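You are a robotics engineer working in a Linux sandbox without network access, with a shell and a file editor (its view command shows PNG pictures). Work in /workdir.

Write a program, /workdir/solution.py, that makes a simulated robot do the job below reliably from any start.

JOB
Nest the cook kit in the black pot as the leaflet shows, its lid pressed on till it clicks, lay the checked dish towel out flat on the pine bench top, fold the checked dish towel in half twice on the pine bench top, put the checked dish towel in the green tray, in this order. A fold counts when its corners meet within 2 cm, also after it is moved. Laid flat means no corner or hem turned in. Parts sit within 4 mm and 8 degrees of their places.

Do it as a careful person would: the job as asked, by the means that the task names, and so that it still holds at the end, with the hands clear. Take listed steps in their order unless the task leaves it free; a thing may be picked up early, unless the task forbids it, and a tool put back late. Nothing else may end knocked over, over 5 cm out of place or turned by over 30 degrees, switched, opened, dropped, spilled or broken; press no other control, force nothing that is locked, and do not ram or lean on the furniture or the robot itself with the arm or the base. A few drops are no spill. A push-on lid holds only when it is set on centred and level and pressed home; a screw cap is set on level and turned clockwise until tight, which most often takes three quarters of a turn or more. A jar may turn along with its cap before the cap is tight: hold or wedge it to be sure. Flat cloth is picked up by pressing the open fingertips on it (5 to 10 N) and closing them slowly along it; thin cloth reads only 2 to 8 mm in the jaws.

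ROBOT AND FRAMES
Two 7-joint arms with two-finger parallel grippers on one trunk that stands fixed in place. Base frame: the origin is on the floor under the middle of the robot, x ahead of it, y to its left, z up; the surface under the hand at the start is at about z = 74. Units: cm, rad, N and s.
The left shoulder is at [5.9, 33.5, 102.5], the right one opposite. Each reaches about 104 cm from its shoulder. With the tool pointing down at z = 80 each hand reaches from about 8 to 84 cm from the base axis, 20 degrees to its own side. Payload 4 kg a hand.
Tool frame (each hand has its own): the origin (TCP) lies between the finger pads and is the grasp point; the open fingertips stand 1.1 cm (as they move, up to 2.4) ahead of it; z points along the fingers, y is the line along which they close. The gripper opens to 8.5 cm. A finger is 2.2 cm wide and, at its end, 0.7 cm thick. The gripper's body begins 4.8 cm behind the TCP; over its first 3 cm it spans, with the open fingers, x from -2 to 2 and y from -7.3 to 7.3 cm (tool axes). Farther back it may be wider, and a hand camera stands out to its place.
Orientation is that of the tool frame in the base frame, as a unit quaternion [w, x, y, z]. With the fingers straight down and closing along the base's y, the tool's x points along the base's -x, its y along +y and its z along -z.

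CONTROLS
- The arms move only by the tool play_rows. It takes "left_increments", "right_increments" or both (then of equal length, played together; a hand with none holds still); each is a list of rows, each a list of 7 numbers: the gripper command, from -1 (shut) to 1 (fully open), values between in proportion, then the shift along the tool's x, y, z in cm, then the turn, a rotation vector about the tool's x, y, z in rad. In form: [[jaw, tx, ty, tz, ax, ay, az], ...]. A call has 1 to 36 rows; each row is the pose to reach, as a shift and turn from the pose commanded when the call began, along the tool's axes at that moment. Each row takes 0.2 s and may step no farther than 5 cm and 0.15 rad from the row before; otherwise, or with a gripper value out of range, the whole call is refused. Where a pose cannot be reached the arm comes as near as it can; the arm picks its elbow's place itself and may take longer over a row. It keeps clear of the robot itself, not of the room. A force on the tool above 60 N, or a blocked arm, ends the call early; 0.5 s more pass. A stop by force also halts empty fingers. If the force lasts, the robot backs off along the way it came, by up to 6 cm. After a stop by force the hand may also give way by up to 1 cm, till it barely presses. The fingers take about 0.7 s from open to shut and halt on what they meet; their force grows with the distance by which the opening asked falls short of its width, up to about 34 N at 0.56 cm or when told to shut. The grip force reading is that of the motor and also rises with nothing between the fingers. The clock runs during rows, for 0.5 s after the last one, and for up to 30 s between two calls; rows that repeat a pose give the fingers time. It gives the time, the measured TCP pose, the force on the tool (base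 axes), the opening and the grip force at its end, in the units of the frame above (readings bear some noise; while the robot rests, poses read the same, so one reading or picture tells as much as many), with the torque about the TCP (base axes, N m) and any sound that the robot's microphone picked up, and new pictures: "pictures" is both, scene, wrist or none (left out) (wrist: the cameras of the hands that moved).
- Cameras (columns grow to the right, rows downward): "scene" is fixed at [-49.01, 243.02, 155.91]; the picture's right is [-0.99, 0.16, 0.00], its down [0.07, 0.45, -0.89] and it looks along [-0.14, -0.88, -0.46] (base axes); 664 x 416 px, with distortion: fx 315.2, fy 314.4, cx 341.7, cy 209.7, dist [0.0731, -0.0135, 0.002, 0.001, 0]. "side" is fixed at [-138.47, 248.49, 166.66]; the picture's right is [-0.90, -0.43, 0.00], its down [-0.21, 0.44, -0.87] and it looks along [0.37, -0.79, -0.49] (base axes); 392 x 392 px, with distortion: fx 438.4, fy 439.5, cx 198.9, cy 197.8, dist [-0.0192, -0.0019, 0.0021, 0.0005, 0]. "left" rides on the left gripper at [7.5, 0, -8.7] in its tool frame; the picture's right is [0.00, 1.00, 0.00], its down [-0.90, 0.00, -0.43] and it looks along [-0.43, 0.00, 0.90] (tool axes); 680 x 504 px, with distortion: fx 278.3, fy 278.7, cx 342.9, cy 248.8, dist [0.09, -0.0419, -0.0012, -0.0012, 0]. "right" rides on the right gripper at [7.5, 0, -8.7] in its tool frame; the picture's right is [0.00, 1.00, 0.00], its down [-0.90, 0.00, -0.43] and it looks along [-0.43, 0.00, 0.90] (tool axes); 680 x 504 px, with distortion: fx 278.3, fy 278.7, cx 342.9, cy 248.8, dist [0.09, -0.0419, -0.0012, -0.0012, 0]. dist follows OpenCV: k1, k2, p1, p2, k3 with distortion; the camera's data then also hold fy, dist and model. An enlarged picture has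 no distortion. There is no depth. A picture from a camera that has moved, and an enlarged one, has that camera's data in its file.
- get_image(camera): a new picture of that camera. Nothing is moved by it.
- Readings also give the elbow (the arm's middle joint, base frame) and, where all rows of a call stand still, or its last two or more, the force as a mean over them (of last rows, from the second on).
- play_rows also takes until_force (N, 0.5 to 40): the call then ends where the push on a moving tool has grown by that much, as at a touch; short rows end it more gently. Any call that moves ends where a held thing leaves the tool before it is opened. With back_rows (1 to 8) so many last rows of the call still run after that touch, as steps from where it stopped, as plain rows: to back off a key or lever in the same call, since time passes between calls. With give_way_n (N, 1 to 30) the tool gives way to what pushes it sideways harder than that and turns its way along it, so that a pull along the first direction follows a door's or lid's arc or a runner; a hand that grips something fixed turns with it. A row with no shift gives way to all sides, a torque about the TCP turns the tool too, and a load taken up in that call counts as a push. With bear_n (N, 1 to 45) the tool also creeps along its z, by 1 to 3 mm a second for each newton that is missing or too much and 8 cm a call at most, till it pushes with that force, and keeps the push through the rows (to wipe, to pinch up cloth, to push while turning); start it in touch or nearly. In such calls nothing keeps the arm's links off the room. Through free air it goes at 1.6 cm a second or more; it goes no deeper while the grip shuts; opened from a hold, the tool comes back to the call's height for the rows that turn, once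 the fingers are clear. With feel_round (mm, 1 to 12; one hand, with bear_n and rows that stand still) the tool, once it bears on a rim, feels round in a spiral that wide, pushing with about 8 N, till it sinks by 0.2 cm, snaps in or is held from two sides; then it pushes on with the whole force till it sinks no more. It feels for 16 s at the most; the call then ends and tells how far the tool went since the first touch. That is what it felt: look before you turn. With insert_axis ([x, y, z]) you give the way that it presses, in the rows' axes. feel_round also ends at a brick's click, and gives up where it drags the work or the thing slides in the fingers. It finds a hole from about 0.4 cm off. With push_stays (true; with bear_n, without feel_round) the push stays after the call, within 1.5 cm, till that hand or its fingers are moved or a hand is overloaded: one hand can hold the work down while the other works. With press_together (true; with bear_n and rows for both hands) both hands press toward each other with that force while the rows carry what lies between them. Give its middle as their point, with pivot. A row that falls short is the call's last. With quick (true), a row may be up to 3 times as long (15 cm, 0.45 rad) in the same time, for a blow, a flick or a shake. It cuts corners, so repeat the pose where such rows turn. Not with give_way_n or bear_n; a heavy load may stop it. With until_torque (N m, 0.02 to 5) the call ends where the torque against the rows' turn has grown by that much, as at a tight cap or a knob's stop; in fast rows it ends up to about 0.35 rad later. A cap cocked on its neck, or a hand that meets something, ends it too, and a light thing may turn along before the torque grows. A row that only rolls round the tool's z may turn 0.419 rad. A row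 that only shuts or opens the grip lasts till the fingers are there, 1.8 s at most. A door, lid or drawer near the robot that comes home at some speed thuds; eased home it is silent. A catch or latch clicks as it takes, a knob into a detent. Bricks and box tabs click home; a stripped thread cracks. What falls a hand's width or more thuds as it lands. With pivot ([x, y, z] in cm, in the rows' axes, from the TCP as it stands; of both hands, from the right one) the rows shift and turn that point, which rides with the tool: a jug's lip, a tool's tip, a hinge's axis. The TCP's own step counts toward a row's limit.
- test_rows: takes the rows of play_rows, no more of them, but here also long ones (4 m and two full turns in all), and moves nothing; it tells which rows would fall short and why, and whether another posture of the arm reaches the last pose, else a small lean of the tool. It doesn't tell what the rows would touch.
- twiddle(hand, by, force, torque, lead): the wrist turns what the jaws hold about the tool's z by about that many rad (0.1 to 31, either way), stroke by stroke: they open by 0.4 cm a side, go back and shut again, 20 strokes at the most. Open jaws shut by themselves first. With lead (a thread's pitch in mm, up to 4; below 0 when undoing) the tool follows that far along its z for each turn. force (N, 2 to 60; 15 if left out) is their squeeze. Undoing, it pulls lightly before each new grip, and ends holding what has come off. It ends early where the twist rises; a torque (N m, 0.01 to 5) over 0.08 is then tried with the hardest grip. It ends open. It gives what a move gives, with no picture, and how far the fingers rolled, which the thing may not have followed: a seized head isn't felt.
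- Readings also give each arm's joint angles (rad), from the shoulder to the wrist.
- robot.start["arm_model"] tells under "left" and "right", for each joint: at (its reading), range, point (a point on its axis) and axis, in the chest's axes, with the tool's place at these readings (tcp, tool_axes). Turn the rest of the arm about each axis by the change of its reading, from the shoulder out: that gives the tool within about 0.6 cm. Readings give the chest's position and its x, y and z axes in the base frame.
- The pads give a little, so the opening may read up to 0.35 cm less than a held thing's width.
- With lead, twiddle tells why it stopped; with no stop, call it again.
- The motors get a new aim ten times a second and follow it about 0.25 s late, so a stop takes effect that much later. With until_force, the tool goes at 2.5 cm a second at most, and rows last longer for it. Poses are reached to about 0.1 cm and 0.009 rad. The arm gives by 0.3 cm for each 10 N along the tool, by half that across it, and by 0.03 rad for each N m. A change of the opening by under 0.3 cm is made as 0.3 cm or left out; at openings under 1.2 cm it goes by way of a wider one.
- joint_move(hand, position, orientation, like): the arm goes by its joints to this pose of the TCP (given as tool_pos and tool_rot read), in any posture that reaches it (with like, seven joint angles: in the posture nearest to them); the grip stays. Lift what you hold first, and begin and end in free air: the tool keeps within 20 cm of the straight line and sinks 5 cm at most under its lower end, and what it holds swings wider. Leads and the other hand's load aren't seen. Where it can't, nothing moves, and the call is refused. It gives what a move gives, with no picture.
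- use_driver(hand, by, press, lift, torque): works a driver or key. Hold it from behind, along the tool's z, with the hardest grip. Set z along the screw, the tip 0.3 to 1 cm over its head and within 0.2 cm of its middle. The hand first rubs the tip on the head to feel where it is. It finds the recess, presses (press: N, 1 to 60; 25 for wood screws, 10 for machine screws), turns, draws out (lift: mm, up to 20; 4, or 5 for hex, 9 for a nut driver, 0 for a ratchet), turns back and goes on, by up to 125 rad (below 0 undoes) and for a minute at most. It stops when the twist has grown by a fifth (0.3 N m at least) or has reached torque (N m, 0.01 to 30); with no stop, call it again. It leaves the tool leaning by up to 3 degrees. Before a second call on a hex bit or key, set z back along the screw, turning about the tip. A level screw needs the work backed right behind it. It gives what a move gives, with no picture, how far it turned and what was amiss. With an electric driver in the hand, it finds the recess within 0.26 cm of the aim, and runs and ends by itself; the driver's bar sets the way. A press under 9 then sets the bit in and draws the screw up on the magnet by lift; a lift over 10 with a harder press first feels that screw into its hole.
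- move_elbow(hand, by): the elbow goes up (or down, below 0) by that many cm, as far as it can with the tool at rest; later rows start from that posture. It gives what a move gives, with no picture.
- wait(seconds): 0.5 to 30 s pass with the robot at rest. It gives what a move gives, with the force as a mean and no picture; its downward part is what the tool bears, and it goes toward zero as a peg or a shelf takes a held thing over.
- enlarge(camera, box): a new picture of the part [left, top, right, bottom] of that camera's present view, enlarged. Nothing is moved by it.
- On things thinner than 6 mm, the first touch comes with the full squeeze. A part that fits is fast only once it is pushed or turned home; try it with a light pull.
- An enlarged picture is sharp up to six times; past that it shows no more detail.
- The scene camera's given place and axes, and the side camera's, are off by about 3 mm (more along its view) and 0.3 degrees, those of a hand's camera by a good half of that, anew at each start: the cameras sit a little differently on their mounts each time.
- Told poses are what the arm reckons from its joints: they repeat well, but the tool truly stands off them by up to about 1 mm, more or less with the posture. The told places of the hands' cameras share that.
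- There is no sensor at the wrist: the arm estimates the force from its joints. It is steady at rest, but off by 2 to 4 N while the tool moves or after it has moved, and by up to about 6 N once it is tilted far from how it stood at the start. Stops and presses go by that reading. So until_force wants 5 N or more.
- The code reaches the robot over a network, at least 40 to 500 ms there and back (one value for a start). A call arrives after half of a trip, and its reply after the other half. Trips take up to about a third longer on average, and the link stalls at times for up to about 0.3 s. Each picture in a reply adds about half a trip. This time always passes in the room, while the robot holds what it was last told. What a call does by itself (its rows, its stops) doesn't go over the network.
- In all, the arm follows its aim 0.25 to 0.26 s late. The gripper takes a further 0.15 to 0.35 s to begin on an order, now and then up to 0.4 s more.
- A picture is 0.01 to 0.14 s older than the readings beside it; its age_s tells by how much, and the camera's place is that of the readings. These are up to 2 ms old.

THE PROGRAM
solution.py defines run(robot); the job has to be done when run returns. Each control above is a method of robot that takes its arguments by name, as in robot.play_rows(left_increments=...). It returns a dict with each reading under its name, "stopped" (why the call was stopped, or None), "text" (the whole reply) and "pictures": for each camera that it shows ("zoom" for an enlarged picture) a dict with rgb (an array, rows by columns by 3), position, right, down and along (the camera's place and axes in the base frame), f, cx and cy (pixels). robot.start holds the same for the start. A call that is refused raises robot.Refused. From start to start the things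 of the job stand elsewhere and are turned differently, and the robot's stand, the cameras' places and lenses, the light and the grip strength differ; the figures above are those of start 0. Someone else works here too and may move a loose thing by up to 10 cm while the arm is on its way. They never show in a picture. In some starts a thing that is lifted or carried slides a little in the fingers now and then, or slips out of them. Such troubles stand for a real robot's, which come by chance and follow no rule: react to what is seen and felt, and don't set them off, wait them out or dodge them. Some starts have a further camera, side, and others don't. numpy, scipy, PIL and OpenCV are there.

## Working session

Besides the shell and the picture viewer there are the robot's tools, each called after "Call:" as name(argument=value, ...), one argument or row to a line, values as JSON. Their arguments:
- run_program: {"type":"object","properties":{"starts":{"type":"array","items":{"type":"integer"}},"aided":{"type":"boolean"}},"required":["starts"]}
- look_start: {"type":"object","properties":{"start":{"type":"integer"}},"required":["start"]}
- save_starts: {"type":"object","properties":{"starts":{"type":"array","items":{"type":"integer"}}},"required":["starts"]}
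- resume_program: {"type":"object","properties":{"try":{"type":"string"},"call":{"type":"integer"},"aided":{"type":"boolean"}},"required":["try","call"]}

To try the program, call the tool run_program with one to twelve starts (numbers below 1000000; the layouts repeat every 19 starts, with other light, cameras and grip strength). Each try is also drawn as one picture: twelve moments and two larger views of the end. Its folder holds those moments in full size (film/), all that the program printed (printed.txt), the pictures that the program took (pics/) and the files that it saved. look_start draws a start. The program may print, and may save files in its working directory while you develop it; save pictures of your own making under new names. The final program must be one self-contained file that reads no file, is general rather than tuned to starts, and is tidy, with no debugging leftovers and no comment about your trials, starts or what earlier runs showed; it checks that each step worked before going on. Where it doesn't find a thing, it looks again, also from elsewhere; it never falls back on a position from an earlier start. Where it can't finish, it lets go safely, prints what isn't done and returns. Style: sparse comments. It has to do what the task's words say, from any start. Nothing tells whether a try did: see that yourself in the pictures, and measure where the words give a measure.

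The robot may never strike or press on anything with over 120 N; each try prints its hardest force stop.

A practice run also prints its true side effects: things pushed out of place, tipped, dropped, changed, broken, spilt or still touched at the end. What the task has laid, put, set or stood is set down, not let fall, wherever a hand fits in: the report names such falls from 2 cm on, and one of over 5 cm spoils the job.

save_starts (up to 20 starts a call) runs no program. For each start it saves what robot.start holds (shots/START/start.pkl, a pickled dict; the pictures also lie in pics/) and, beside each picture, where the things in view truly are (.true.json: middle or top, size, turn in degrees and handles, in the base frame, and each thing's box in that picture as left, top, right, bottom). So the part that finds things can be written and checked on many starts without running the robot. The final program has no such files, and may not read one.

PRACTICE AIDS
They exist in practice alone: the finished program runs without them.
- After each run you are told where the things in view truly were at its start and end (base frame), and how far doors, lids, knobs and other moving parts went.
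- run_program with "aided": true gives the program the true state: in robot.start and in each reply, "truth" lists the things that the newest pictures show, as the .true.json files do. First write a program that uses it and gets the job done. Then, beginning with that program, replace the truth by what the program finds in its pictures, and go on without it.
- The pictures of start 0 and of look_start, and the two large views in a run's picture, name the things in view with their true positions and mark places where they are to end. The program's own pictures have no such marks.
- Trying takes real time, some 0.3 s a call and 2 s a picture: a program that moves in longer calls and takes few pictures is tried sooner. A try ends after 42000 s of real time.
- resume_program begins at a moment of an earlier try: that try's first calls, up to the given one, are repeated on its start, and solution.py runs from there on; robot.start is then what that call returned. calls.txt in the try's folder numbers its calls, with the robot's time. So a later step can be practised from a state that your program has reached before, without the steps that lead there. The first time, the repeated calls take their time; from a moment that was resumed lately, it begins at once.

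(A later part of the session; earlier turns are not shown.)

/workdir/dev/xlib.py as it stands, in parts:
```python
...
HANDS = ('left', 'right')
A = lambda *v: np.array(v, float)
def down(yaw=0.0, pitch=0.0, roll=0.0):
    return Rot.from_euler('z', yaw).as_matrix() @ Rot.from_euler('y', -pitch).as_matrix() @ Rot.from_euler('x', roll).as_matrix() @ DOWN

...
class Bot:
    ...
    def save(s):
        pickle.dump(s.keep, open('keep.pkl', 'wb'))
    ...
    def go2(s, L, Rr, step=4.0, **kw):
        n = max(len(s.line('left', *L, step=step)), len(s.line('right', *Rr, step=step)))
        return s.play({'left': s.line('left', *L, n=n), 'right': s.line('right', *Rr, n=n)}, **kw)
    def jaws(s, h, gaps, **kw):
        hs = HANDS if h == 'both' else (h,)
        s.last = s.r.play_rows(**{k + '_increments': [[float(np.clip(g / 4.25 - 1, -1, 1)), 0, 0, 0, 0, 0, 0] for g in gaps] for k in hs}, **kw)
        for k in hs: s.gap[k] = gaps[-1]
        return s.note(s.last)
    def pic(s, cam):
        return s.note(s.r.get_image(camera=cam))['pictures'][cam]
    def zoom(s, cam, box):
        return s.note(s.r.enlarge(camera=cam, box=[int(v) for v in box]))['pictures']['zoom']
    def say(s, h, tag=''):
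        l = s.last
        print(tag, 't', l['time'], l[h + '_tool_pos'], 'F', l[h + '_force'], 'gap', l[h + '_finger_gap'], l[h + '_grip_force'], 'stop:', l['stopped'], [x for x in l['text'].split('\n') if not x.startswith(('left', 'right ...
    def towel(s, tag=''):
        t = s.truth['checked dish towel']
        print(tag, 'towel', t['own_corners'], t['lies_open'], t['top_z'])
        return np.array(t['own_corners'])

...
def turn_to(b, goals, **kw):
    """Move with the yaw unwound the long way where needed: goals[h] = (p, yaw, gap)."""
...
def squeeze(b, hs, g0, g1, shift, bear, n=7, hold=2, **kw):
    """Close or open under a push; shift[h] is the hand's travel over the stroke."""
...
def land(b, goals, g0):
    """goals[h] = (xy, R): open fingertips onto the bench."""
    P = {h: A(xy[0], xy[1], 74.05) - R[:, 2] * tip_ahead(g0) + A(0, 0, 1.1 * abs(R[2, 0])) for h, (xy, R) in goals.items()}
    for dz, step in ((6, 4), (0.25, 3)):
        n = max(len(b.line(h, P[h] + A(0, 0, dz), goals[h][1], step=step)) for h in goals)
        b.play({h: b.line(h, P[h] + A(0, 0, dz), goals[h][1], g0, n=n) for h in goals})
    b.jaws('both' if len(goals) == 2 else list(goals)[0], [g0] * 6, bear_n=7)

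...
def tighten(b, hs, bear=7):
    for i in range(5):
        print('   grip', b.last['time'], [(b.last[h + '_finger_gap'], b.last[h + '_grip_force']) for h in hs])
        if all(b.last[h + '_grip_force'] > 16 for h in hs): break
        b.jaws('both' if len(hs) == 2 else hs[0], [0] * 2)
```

View /workdir/v/o.png

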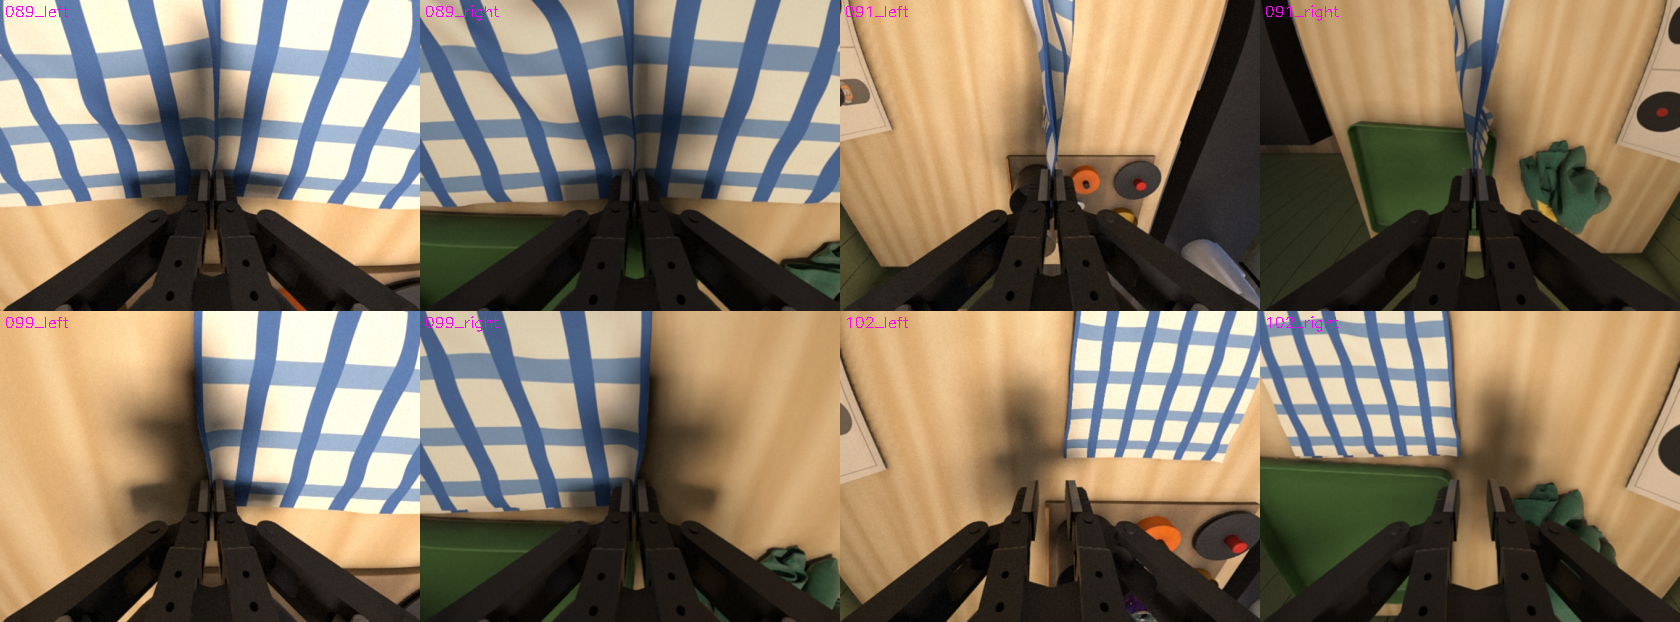

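```bash
cd /workdir && ls && ls dev runs && cat dev/xlib.py && echo ------- && tail -n 80 solution.py
```

```text
all_truth.txt
dev
pics
runs
shots
solution.py
start0
v
dev:
base0.py
mont.py
truth.py
xlib.py

runs:
002_start0
003_start0
004_start0
004_start10
004_start4
005_start0
006_start0
007_start0
008_start0
009_start0
010_start0
011_start0
012_start0
013_start0
014_start0
import numpy as np, cv2, pickle, time
from scipy.spatial.transform import Rotation as Rot

DOWN = np.diag([-1.0, 1.0, -1.0])
HANDS = ('left', 'right')
A = lambda *v: np.array(v, float)

def down(yaw=0.0, pitch=0.0, roll=0.0):
    return Rot.from_euler('z', yaw).as_matrix() @ Rot.from_euler('y', -pitch).as_matrix() @ Rot.from_euler('x', roll).as_matrix() @ DOWN

def quat_mat(q):
    return Rot.from_quat([q[1], q[2], q[3], q[0]]).as_matrix()

def tip_ahead(gap):
    return 1.1 + np.sqrt(5.75 ** 2 - (gap / 2 - 0.57) ** 2) - 4.42

class Bot:
    def __init__(s, robot):
        s.r = robot
        s.keep = []
        s.last = robot.start if 'left_tool_pos' in robot.start else robot.wait(seconds=0.5)
        s.truth = {}
        s.note(robot.start)
        s.gap = {h: (0.0 if s.last[h + '_grip_force'] > 10 else s.last[h + '_finger_gap']) for h in HANDS}
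    def note(s, r):
        for t in r.get('truth') or []:
            s.truth[t['name']] = t
        if r.get('pictures'):
            s.keep.append({'pictures': r['pictures'], 'truth': r.get('truth'), 'last': {k: v for k, v in s.last.items() if k not in ('pictures', 'truth')}})
        return r
    def save(s):
        pickle.dump(s.keep, open('keep.pkl', 'wb'))
    def p(s, h): return np.array(s.last[h + '_tool_pos'], float)
    def R(s, h): return quat_mat(s.last[h + '_tool_rot'])
    def F(s, h): return np.array(s.last[h + '_force'], float)
    def rows(s, h, poses):
        p0, R0 = s.p(h), s.R(h)
        return [[float(np.clip(g / 4.25 - 1, -1, 1)), *map(float, R0.T @ (p - p0)), *map(float, Rot.from_matrix(R0.T @ R).as_rotvec())] for p, R, g in poses]
    def play(s, paths, **kw):
        n = len(next(iter(paths.values())))
        for i in range(0, n, 36):
            k = dict(kw)
            if i + 36 < n: k.pop('pictures', None)
            s.last = s.r.play_rows(**{h + '_increments': s.rows(h, P[i:i + 36]) for h, P in paths.items()}, **k)
            s.note(s.last)
            for x in s.last['text'].split('\n'):
                if 'out of reach' in x or 'short' in x: print('!!', s.last['time'], x)
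            for h, P in paths.items(): s.gap[h] = P[i:i + 36][-1][2]
            if s.last['stopped']: break
        return s.last
    def line(s, h, p=None, R=None, gap=None, n=None, step=4.0, frm=None):
        p0, R0, g0 = frm or (s.p(h), s.R(h), s.gap[h])
        p = p0 if p is None else np.array(p, float)
        R = R0 if R is None else R
        gap = g0 if gap is None else gap
        rv = Rot.from_matrix(R0.T @ R).as_rotvec()
        n = n or int(max(1, np.ceil(np.linalg.norm(p - p0) / step), np.ceil(np.linalg.norm(rv) / 0.13)))
        return [(p0 + (p - p0) * (i + 1) / n, R0 @ Rot.from_rotvec(rv * (i + 1) / n).as_matrix(), gap) for i in range(n)]
    def go(s, h, p=None, R=None, gap=None, step=4.0, **kw):
        return s.play({h: s.line(h, p, R, gap, step=step)}, **kw)
    def go2(s, L, Rr, step=4.0, **kw):
        n = max(len(s.line('left', *L, step=step)), len(s.line('right', *Rr, step=step)))
        return s.play({'left': s.line('left', *L, n=n), 'right': s.line('right', *Rr, n=n)}, **kw)
    def jaws(s, h, gaps, **kw):
        hs = HANDS if h == 'both' else (h,)
        s.last = s.r.play_rows(**{k + '_increments': [[float(np.clip(g / 4.25 - 1, -1, 1)), 0, 0, 0, 0, 0, 0] for g in gaps] for k in hs}, **kw)
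        for k in hs: s.gap[k] = gaps[-1]
        return s.note(s.last)
    def pic(s, cam):
        return s.note(s.r.get_image(camera=cam))['pictures'][cam]
    def zoom(s, cam, box):
        return s.note(s.r.enlarge(camera=cam, box=[int(v) for v in box]))['pictures']['zoom']
    def say(s, h, tag=''):
        l = s.last
        print(tag, 't', l['time'], l[h + '_tool_pos'], 'F', l[h + '_force'], 'gap', l[h + '_finger_gap'], l[h + '_grip_force'], 'stop:', l['stopped'], [x for x in l['text'].split('\n') if not x.startswith(('left', 'right', 'chest', 'time'))])
    def towel(s, tag=''):
        t = s.truth['checked dish towel']
        print(tag, 'towel', t['own_corners'], t['lies_open'], t['top_z'])
        return np.array(t['own_corners'])

def pinch(b, h, xy, yaw, g0=3.5, pictures=None):
    kw = {'pictures': pictures} if pictures else {}
    p = A(xy[0], xy[1], 74 + tip_ahead(g0))
    b.go(h, p + A(0, 0, 9), down(yaw), gap=g0)
    b.go(h, p + A(0, 0, 0.8), down(yaw), step=3)
    b.go(h, p - A(0, 0, 0.6), down(yaw), until_force=5, step=0.5)
    b.jaws(h, [g0] * 2 + list(np.linspace(g0, 0, 8)) + [0] * 2, bear_n=7, **kw); b.say(h, 'pinch')

def unit(v):
    v = np.array(v, float); return v / np.linalg.norm(v)

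def near_yaw(yaw, ref):
    return ref + (yaw - ref + np.pi / 2) % np.pi - np.pi / 2

def yaw_of(R):
    return np.arctan2(-R[0, 1], R[1, 1])

def tilt(R, u, a):
    """Lean the fingers by a toward the horizontal direction u."""
    return Rot.from_rotvec(a * np.cross([0, 0, -1.0], [u[0], u[1], 0])).as_matrix() @ R

def chain(b, h, keys, ns):
    cur = (b.p(h), b.R(h), b.gap[h]); out = []
    for k, n in zip(keys, ns):
        out += b.line(h, *k, n=n, frm=cur); cur = out[-1]
    return out

def pinch2(b, xys, yaws, g0=4.5, Rs=None, **kw):
    Rs = Rs or [down(y) for y in yaws]
    P = [A(xy[0], xy[1], 74 + tip_ahead(g0)) for xy in xys]
    b.go2(*[(p + A(0, 0, 8), R, g0) for p, R in zip(P, Rs)])
    b.go2(*[(p + A(0, 0, 0.3), R, g0) for p, R in zip(P, Rs)], step=3)
    b.jaws('both', [g0] * 8, bear_n=7); b.say('left'); b.say('right')
    b.jaws('both', list(np.linspace(g0, 0, 8)) + [0] * 2, bear_n=7, **kw); b.say('left'); b.say('right')

def turn_to(b, goals, **kw):
    """Move with the yaw unwound the long way where needed: goals[h] = (p, yaw, gap)."""
    paths = {}
    ys = {}
    for h, (p, yaw, gap) in goals.items():
        y0 = yaw_of(b.R(h)); mid = 2.3 if h == 'left' else -2.3
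        ys[h] = mid + (y0 - mid + np.pi) % (2 * np.pi) - np.pi
    n = max(max(int(abs(goals[h][1] - ys[h]) / 0.12) + 1, int(np.linalg.norm(goals[h][0] - b.p(h)) / 4) + 1, 4) for h in goals)
    for h, (p, yaw, gap) in goals.items():
        lean = Rot.from_matrix(b.R(h) @ down(ys[h]).T).as_rotvec()
        paths[h] = [(b.p(h) + (p - b.p(h)) * t, Rot.from_rotvec(lean * (1 - t)).as_matrix() @ down(ys[h] + (yaw - ys[h]) * t), gap) for t in np.arange(1, n + 1) / n]
    for i in range(0, n, 20):
        b.play({h: P[i:i + 20] for h, P in paths.items()}, **(kw if i + 20 >= n else {}))

def squeeze(b, hs, g0, g1, shift, bear, n=7, hold=2, **kw):
    """Close or open under a push; shift[h] is the hand's travel over the stroke."""
    paths = {}
    for h in hs:
        p, R = b.p(h), b.R(h)
        ts = list(np.arange(1, n + 1) / n) + [1] * hold
        paths[h] = [(p + shift[h] * t, R, g0 + (g1 - g0) * t) for t in ts]
    b.play(paths, **({'bear_n': bear} if bear else {}), **kw)

def land(b, goals, g0):
    """goals[h] = (xy, R): open fingertips onto the bench."""
    P = {h: A(xy[0], xy[1], 74.05) - R[:, 2] * tip_ahead(g0) + A(0, 0, 1.1 * abs(R[2, 0])) for h, (xy, R) in goals.items()}
    for dz, step in ((6, 4), (0.25, 3)):
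        n = max(len(b.line(h, P[h] + A(0, 0, dz), goals[h][1], step=step)) for h in goals)
        b.play({h: b.line(h, P[h] + A(0, 0, dz), goals[h][1], g0, n=n) for h in goals})
    b.jaws('both' if len(goals) == 2 else list(goals)[0], [g0] * 6, bear_n=7)

def drag(b, h, xy, d, R, force=3):
    p = A(xy[0], xy[1], 74.2) - R[:, 2] * tip_ahead(0)
    b.go(h, p + A(0, 0, 5), R, 0)
    b.go(h, p + A(0, 0, 0.25), R, 0, step=3)
    b.jaws(h, [0] * 6, bear_n=force); b.say(h, 'bear')
    b.go(h, b.p(h) + A(d[0], d[1], 0), step=0.5, bear_n=force); b.say(h, 'dragged')
    b.go(h, b.p(h) + A(0, 0, 6))

def tighten(b, hs, bear=7):
    for i in range(5):
        print('   grip', b.last['time'], [(b.last[h + '_finger_gap'], b.last[h + '_grip_force']) for h in hs])
        if all(b.last[h + '_grip_force'] > 16 for h in hs): break
        b.jaws('both' if len(hs) == 2 else hs[0], [0] * 2)
-------
    cur = (b.p(h), b.R(h), b.gap[h]); out = []
    for k, n in zip(keys, ns):
        out += b.line(h, *k, n=n, frm=cur); cur = out[-1]
    return out

def pinch2(b, xys, yaws, g0=4.5, Rs=None, **kw):
    Rs = Rs or [down(y) for y in yaws]
    P = [A(xy[0], xy[1], 74 + tip_ahead(g0)) for xy in xys]
    b.go2(*[(p + A(0, 0, 8), R, g0) for p, R in zip(P, Rs)])
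    b.go2(*[(p + A(0, 0, 0.3), R, g0) for p, R in zip(P, Rs)], step=3)
    b.jaws('both', [g0] * 8, bear_n=7); b.say('left'); b.say('right')
    b.jaws('both', list(np.linspace(g0, 0, 8)) + [0] * 2, bear_n=7, **kw); b.say('left'); b.say('right')

def turn_to(b, goals, **kw):
    """Move with the yaw unwound the long way where needed: goals[h] = (p, yaw, gap)."""
    paths = {}
    ys = {}
    for h, (p, yaw, gap) in goals.items():
        y0 = yaw_of(b.R(h)); mid = 2.3 if h == 'left' else -2.3
        ys[h] = mid + (y0 - mid + np.pi) % (2 * np.pi) - np.pi
    n = max(max(int(abs(goals[h][1] - ys[h]) / 0.12) + 1, int(np.linalg.norm(goals[h][0] - b.p(h)) / 4) + 1, 4) for h in goals)
    for h, (p, yaw, gap) in goals.items():
        lean = Rot.from_matrix(b.R(h) @ down(ys[h]).T).as_rotvec()
        paths[h] = [(b.p(h) + (p - b.p(h)) * t, Rot.from_rotvec(lean * (1 - t)).as_matrix() @ down(ys[h] + (yaw - ys[h]) * t), gap) for t in np.arange(1, n + 1) / n]
    for i in range(0, n, 20):
        b.play({h: P[i:i + 20] for h, P in paths.items()}, **(kw if i + 20 >= n else {}))

def squeeze(b, hs, g0, g1, shift, bear, n=7, hold=2, **kw):
    """Close or open under a push; shift[h] is the hand's travel over the stroke."""
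    paths = {}
    for h in hs:
        p, R = b.p(h), b.R(h)
        ts = list(np.arange(1, n + 1) / n) + [1] * hold
        paths[h] = [(p + shift[h] * t, R, g0 + (g1 - g0) * t) for t in ts]
    b.play(paths, **({'bear_n': bear} if bear else {}), **kw)

def land(b, goals, g0):
    """goals[h] = (xy, R): open fingertips onto the bench."""
    P = {h: A(xy[0], xy[1], 74.05) - R[:, 2] * tip_ahead(g0) + A(0, 0, 1.1 * abs(R[2, 0])) for h, (xy, R) in goals.items()}
    for dz, step in ((6, 4), (0.25, 3)):
        n = max(len(b.line(h, P[h] + A(0, 0, dz), goals[h][1], step=step)) for h in goals)
        b.play({h: b.line(h, P[h] + A(0, 0, dz), goals[h][1], g0, n=n) for h in goals})
    b.jaws('both' if len(goals) == 2 else list(goals)[0], [g0] * 6, bear_n=7)

def drag(b, h, xy, d, R, force=3):
    p = A(xy[0], xy[1], 74.2) - R[:, 2] * tip_ahead(0)
    b.go(h, p + A(0, 0, 5), R, 0)
    b.go(h, p + A(0, 0, 0.25), R, 0, step=3)
    b.jaws(h, [0] * 6, bear_n=force); b.say(h, 'bear')
    b.go(h, b.p(h) + A(d[0], d[1], 0), step=0.5, bear_n=force); b.say(h, 'dragged')
    b.go(h, b.p(h) + A(0, 0, 6))

def tighten(b, hs, bear=7):
    for i in range(5):
        print('   grip', b.last['time'], [(b.last[h + '_finger_gap'], b.last[h + '_grip_force']) for h in hs])
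        if all(b.last[h + '_grip_force'] > 16 for h in hs): break
        b.jaws('both' if len(hs) == 2 else hs[0], [0] * 2)

def run(robot):
    b = Bot(robot)
    b.pic('right')
    C = b.towel()
    g0 = 4.5
    pl = (C[1] + C[2])[:2] / 2 + A(0, -2.3); pr = (C[0] + C[3])[:2] / 2 + A(0, 1.4)
    yl, yr = 1.57, -1.57
    turn_to(b, {'left': (A(*pl, 90), yl, g0), 'right': (A(*pr, 90), yr, g0)})
    land(b, {'left': (pl, down(yl)), 'right': (pr, down(yr))}, g0)
    squeeze(b, HANDS, g0, 0, {'left': A(0, 0, 0), 'right': A(0, 0, 0)}, 7, pictures='wrist'); tighten(b, HANDS)
    L, R = pl[1] + 0.3, pr[1] - 0.3
    b.go2((A(pl[0], L, 101),), (A(pr[0], R, 101),), step=2.5, pictures='wrist'); b.towel('up'); b.say('left'); b.say('right')
    b.go2((A(30, L, 101),), (A(30, R, 101),), step=2.5)
    b.last = robot.wait(seconds=1.0); b.pic('left'); b.towel('hang')
    b.zoom('scene', [90, 80, 240, 200])
    b.go2((A(31, L, 98),), (A(31, R, 98),), step=1.5)
    b.go2((A(52, L, 78.5),), (A(52, R, 78.5),), step=2)
    b.go2((A(55, L, 77),), (A(55, R, 77),), step=1.5, pictures='wrist'); b.towel('laid')
    b.jaws('both', [2.0])
    b.go2((A(58, L, 77.2),), (A(58, R, 77.2),), step=1)
    b.go2((A(58, L, 88),), (A(58, R, 88),), pictures='wrist'); b.towel('free')
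    b.save()
```

```bash
cd /workdir && cat dev/truth.py dev/mont.py && cat shots/0/pics/000_scene.true.json | head -c 6000; ls shots/0/pics
```

```text
import json, glob, numpy as np
def truth(s):
    th = {}
    for f in glob.glob(f'/workdir/shots/{s}/pics/*.true.json'):
        for t in json.load(open(f))['things']: th[t['name']] = t
    return th
import sys, cv2, numpy as np
def mont(files, out, cols=2, w=680):
    ims = []
    for f in files:
        im = cv2.imread(f) if isinstance(f, str) else f
        h = int(w * 504 / 680)
        s = min(w / im.shape[1], h / im.shape[0])
        im = cv2.resize(im, None, fx=s, fy=s, interpolation=cv2.INTER_AREA if s < 1 else cv2.INTER_LINEAR)
        c = np.zeros((h, w, 3), np.uint8); c[:im.shape[0], :im.shape[1]] = im[:h, :w]
        if isinstance(f, str): cv2.putText(c, f.split('/')[-1][:-4], (4, 16), 0, 0.5, (255, 0, 255), 1)
        ims.append(c)
    while len(ims) % cols: ims.append(ims[0] * 0)
    cv2.imwrite(out, np.vstack([np.hstack(ims[i:i + cols]) for i in range(0, len(ims), cols)]))
if __name__ == '__main__':
    mont(sys.argv[3:], '/workdir/v/o.png', int(sys.argv[1]), int(sys.argv[2]))
{"time_s": 0.0, "things": [{"name": "windscreen ring", "centre": [52.5, 23.5, 77.7], "size": [9.3, 9.3, 5.6], "yaw": -90.0, "tilt": 0, "foot_top_z": [74.9, 80.5], "box": [129, 171, 147, 184]}, {"name": "brass dish", "centre": [31.0, 20.2, 75.9], "size": [7.7, 7.7, 2.0], "yaw": 76.0, "tilt": 0, "foot_top_z": [74.9, 76.9], "box": [169, 174, 183, 180]}, {"name": "purple can stove", "centre": [41.5, 24.5, 77.2], "size": [5.8, 5.8, 4.5], "yaw": -90.0, "tilt": 0, "foot_top_z": [74.9, 79.4], "box": [151, 174, 162, 183]}, {"name": "orange flame cover", "centre": [41.3, 7.5, 76.7], "size": [6.5, 6.5, 3.6], "yaw": -90.0, "tilt": 0, "foot_top_z":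 [74.9, 78.5], "box": [160, 168, 171, 174]}, {"name": "white fuel measure", "centre": [42.2, 14.9, 75.7], "size": [2.8, 2.8, 1.6], "yaw": 149.0, "tilt": 0, "foot_top_z": [74.9, 76.5]}, {"name": "billy lid", "centre": [29.2, 8.0, 76.3], "size": [10.4, 10.4, 2.8], "yaw": -14.0, "tilt": 0, "foot_top_z": [74.9, 77.7], "box": [176, 168, 192, 175]}, {"name": "checked dish towel", "centre": [44.8, -21.9, 76.7], "corners": [[40.4, -33.0, 74.5], [46.6, -35.7, 74.7], [49.7, -7.1, 75.3], [44.0, -8.9, 74.2]], "top_z": 82.7, "own_corners": [[47.0, -34.4, 74.1], [41.2, -24.8, 74.1], [51.6, -10.4, 74.1], [45.3, -27.0, 80.6]], "lies_open": 0.15, "box": [160, 151, 183, 167]}, {"name": "pine bench top", "top": [61.5, -20.5, 74.0], "size": [121.0, 79.0], "yaw": 90.0}, {"name": "camp tray", "top": [40.0, -56.0, 74.4], "size": [28.4, 28.4], "yaw": -93.0}, {"name": "black billy pot", "centre": [52.3, 8.8, 78.8], "size": [10.0, 10.0, 7.8], "yaw": -90.0, "tilt": 0, "foot_top_z": [74.9, 82.7], "box": [136, 161, 157, 177]}, {"name": "cook kit board", "centre": [42.5, 16.0, 75.0], "size": [28.0, 33.0, 2.1], "yaw": -90.0, "tilt": 0, "foot_top_z": [74.0, 76.1], "box": [124, 169, 189, 187]}, {"name": "cook kit leaflet", "centre": [90.4, -24.8, 87.3], "size": [42.0, 19.3, 26.5], "yaw": -90.0, "tilt": 0, "foot_top_z": [74.0, 100.5], "box": [72, 122, 135, 173]}]}000_left.json
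000_left.png
000_left.true.json
000_right.json
000_right.png
000_right.true.json
000_scene.json
000_scene.png
000_scene.true.json
000_side.json
000_side.png
000_side.true.json
```

View /workdir/start0/pics/000_scene.png

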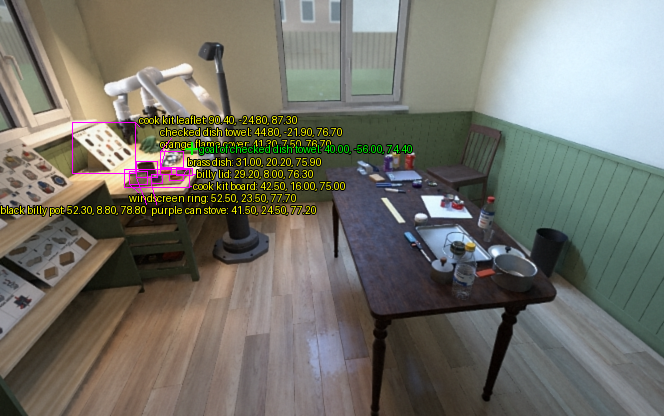

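```bash
cd /workdir && ls runs/014_start0 runs/014_start0/pics runs/002_start0/pics && tail -n 8 runs/014_start0/calls.txt | cut -c1-200; python3 dev/mont.py 4 400 shots/{0,1,2,3,4,5}/pics/000_{left,right}.png
```

```text
runs/002_start0/pics:
000_left.json
000_left.png
000_right.json
000_right.png
000_scene.json
000_scene.png
000_side.json
000_side.png
001_right.json
001_right.png
002_zoom.json
002_zoom.png
003_right.json
003_right.png
004_zoom.json
004_zoom.png
007_left.json
007_left.png
008_zoom.json
008_zoom.png
009_left.json
009_left.png
010_zoom.json
010_zoom.png
011_left.json
011_left.png
013_zoom.json
013_zoom.png
014_left.json
014_left.png
015_zoom.json
015_zoom.png
016_left.json
016_left.png
017_zoom.json
017_zoom.png

runs/014_start0:
calls.txt
film
film.png
keep.pkl
pics
printed.txt
solution.py

runs/014_start0/pics:
082_left.json
082_left.png
082_right.json
082_right.png
083_right.json
083_right.png
089_left.json
089_left.png
089_right.json
089_right.png
091_left.json
091_left.png
091_right.json
091_right.png
094_left.json
094_left.png
095_zoom.json
095_zoom.png
099_left.json
099_left.png
099_right.json
099_right.png
102_left.json
102_left.png
102_right.json
102_right.png
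63 151.0 s get_image
64 151.1 s enlarge
65 153.1 s play_rows
66 156.7 s play_rows
67 157.9 s play_rows
68 159.2 s play_rows
69 160.6 s play_rows
70 162.5 s play_rows
```

View /workdir/v/o.png

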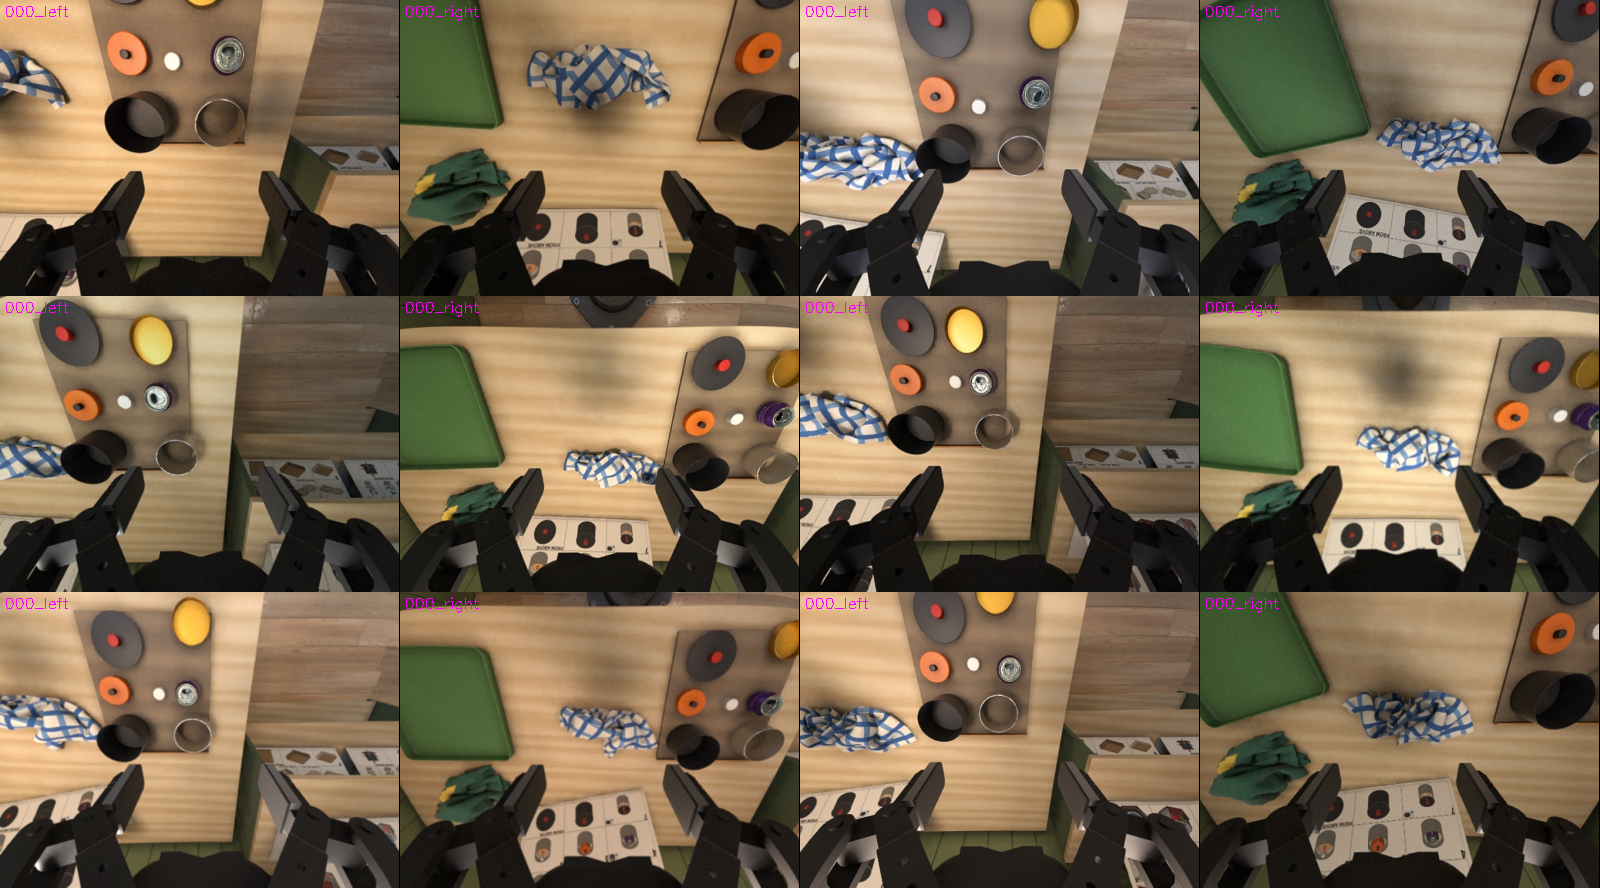

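```bash
cd /workdir && cat > dev/t.py <<'EOF'

def run(robot):
    b = Bot(robot)
    b.pic('right')
    C = b.towel()
    g0 = 6.5
    ym = C[:, 1].mean()
    pl = A(C[:, 0].mean() + 2.0, ym); pr = A(53.5, ym)
    yl, yr = 0.0, -np.pi
    turn_to(b, {'left': (A(40, -3, 92), yl, g0), 'right': (A(pr[0], -30, 92), yr, g0)})
    turn_to(b, {'left': (A(*pl, 88), yl, g0), 'right': (A(*pr, 88), yr, g0)}, pictures='wrist')
    land(b, {'left': (pl, down(yl)), 'right': (pr, down(yr))}, g0)
    squeeze(b, HANDS, g0, 0, {'left': A(0, 0, 0), 'right': A(0, 0, 0)}, 7, n=9, pictures='wrist'); tighten(b, HANDS)
    L, R = pl[0] - 0.3, pr[0] + 0.3
    b.go2((A(L, ym, 96),), (A(R, ym, 96),), step=2.5, pictures='wrist'); b.towel('up'); b.say('left'); b.say('right')
    y0 = -29
    b.go2((A(L, y0, 96),), (A(R, y0, 96),), step=2.5)
    b.last = robot.wait(seconds=1.0); b.pic('left'); b.towel('hang')
    b.zoom('scene', [90, 80, 240, 200])
    b.go2((A(L, y0 + 1, 93),), (A(R, y0 + 1, 93),), step=1.5)
    b.go2((A(L, y0 + 18, 78.5),), (A(R, y0 + 18, 78.5),), step=2)
    b.go2((A(L, y0 + 21, 77),), (A(R, y0 + 21, 77),), step=1.5, pictures='wrist'); b.towel('laid')
    b.jaws('both', [2.0])
    b.go2((A(L, y0 + 21, 90),), (A(R, y0 + 21, 90),), pictures='wrist'); b.towel('free')
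    b.save()
EOF
cat dev/xlib.py dev/t.py > solution.py
```

```text
(no output)
```

Call:
resume_program(
  try="014_start0",
  call=70,
  aided=true,
)

```text
start 0: the program ran to its end; ended at 210 s after 22 calls; force stops 0; side effects: none; picture: runs/015_start0/film.png
truly, at the start (base frame, cm): windscreen ring middle [52.5, 23.5, 77.7], turned -90.0 degrees; brass dish middle [31.0, 20.2, 75.9], turned 76.0 degrees; purple can stove middle [41.5, 24.5, 77.2], turned -90.0 degrees; orange flame cover middle [41.3, 7.5, 76.7], turned -90.0 degrees; white fuel measure middle [42.2, 14.9, 75.7], turned 149.0 degrees; billy lid middle [29.2, 8.0, 76.3], turned -14.0 degrees; checked dish towel middle [44.8, -21.9, 76.7], its own corners [[47.0, -34.4, 74.1], [41.2, -24.8, 74.1], [51.6, -10.4, 74.1], [45.3, -27.0, 80.6]], 15% lying open; pine bench top top [61.5, -20.5, 74.0], turned 90.0 degrees; camp tray top [40.0, -56.0, 74.4], turned -93.0 degrees; black billy pot middle [52.3, 8.8, 78.8], turned -90.0 degrees; cook kit board middle [42.5, 16.0, 75.0], turned -90.0 degrees; cook kit leaflet middle [90.4, -24.8, 87.3], turned -90.0 degrees
truly, at the end (base frame, cm): windscreen ring middle [52.5, 23.5, 77.7], turned -90.0 degrees; brass dish middle [31.0, 20.2, 75.9], turned 76.0 degrees; purple can stove middle [41.5, 24.5, 77.2], turned -90.0 degrees; orange flame cover middle [41.3, 7.5, 76.7], turned -90.0 degrees; white fuel measure middle [42.2, 14.9, 75.7], turned 149.0 degrees; billy lid middle [29.2, 8.1, 76.3], turned -14.0 degrees; checked dish towel middle [45.0, -14.3, 74.5], its own corners [[34.8, -23.0, 74.9], [34.6, -22.6, 74.1], [34.1, -20.9, 74.1], [34.7, -23.0, 75.1]], 26% lying open; pine bench top top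 [61.5, -20.5, 74.0], turned 90.0 degrees; camp tray top [40.0, -56.0, 74.4], turned -93.0 degrees; black billy pot middle [52.3, 8.8, 78.8], turned -90.0 degrees; cook kit board middle [42.5, 16.0, 75.0], turned -90.0 degrees; cook kit leaflet middle [90.4, -24.8, 87.3], turned -90.0 degrees
 towel [[35.4, -40.8, 74.8], [35.2, -5.3, 74.1], [35.1, -5.0, 74.9], [34.8, -40.6, 74.7]] 0.5 75.7
   grip 185.9 [(0.4, 34.0), (0.52, 7.7)]
   grip 187.1 [(0.4, 34.6), (0.52, 8.2)]
   grip 188.0 [(0.4, 33.7), (0.52, 7.8)]
   grip 189.0 [(0.4, 33.6), (0.52, 8.6)]
   grip 190.0 [(0.4, 33.9), (0.52, 8.3)]
!! 193.2 left hand out of reach, approached as far as the arm can: row 8 (row 8: the arm would meet the other arm; short by 1.6 cm and 0.0 rad)
up towel [[36.2, -23.2, 77.0], [36.0, -22.5, 76.6], [35.4, -20.9, 77.1], [36.3, -24.6, 77.1]] 0.06 95.6
 t 193.2 [36.82, -22.92, 94.03] F [3.1, 0.3, 1.9] gap 0.4 34.3 stop: None []
 t 193.2 [53.5, -22.85, 95.53] F [-4.8, -0.6, -2.9] gap 0.43 5.3 stop: None []
!! 198.7 left hand out of reach, approached as far as the arm can: row 3 (row 3: the arm would meet the other arm; short by 1.6 cm and 0.0 rad)
hang towel [[35.8, -27.8, 78.4], [35.4, -27.3, 77.9], [35.1, -25.8, 78.4], [35.5, -28.9, 78.6]] 0.06 96.1
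laid towel [[34.8, -22.8, 74.9], [34.5, -22.4, 74.1], [34.0, -20.8, 74.1], [34.6, -22.8, 75.1]] 0.23 77.6
free towel [[34.8, -23.0, 74.9], [34.6, -22.6, 74.1], [34.1, -20.9, 74.1], [34.7, -23.0, 75.1]] 0.26 76.1
```

```bash
cd /workdir && ls runs/015_start0/pics/*.png && python3 dev/mont.py 4 480 $(ls runs/015_start0/pics/*.png | tail -n 12); cat runs/015_start0/calls.txt | tail -n 24
```

```text
runs/015_start0/pics/103_left.png
runs/015_start0/pics/103_right.png
runs/015_start0/pics/105_right.png
runs/015_start0/pics/107_left.png
runs/015_start0/pics/107_right.png
runs/015_start0/pics/112_left.png
runs/015_start0/pics/112_right.png
runs/015_start0/pics/119_left.png
runs/015_start0/pics/119_right.png
runs/015_start0/pics/123_left.png
runs/015_start0/pics/124_zoom.png
runs/015_start0/pics/127_left.png
runs/015_start0/pics/127_right.png
runs/015_start0/pics/129_left.png
runs/015_start0/pics/129_right.png
69 160.6 s play_rows
70 162.5 s play_rows
71 162.7 s get_image
72 166.8 s play_rows
73 169.4 s play_rows
74 170.7 s play_rows
75 172.5 s play_rows
76 174.8 s play_rows
77 185.9 s play_rows
78 187.1 s play_rows
79 188.0 s play_rows
80 189.0 s play_rows
81 190.0 s play_rows
82 191.0 s play_rows
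83 193.2 s play_rows
84 198.7 s play_rows
85 200.3 s wait
86 200.4 s get_image
87 200.5 s enlarge
88 201.8 s play_rows
89 204.7 s play_rows
90 205.9 s play_rows
91 208.2 s play_rows
92 210.3 s play_rows
```

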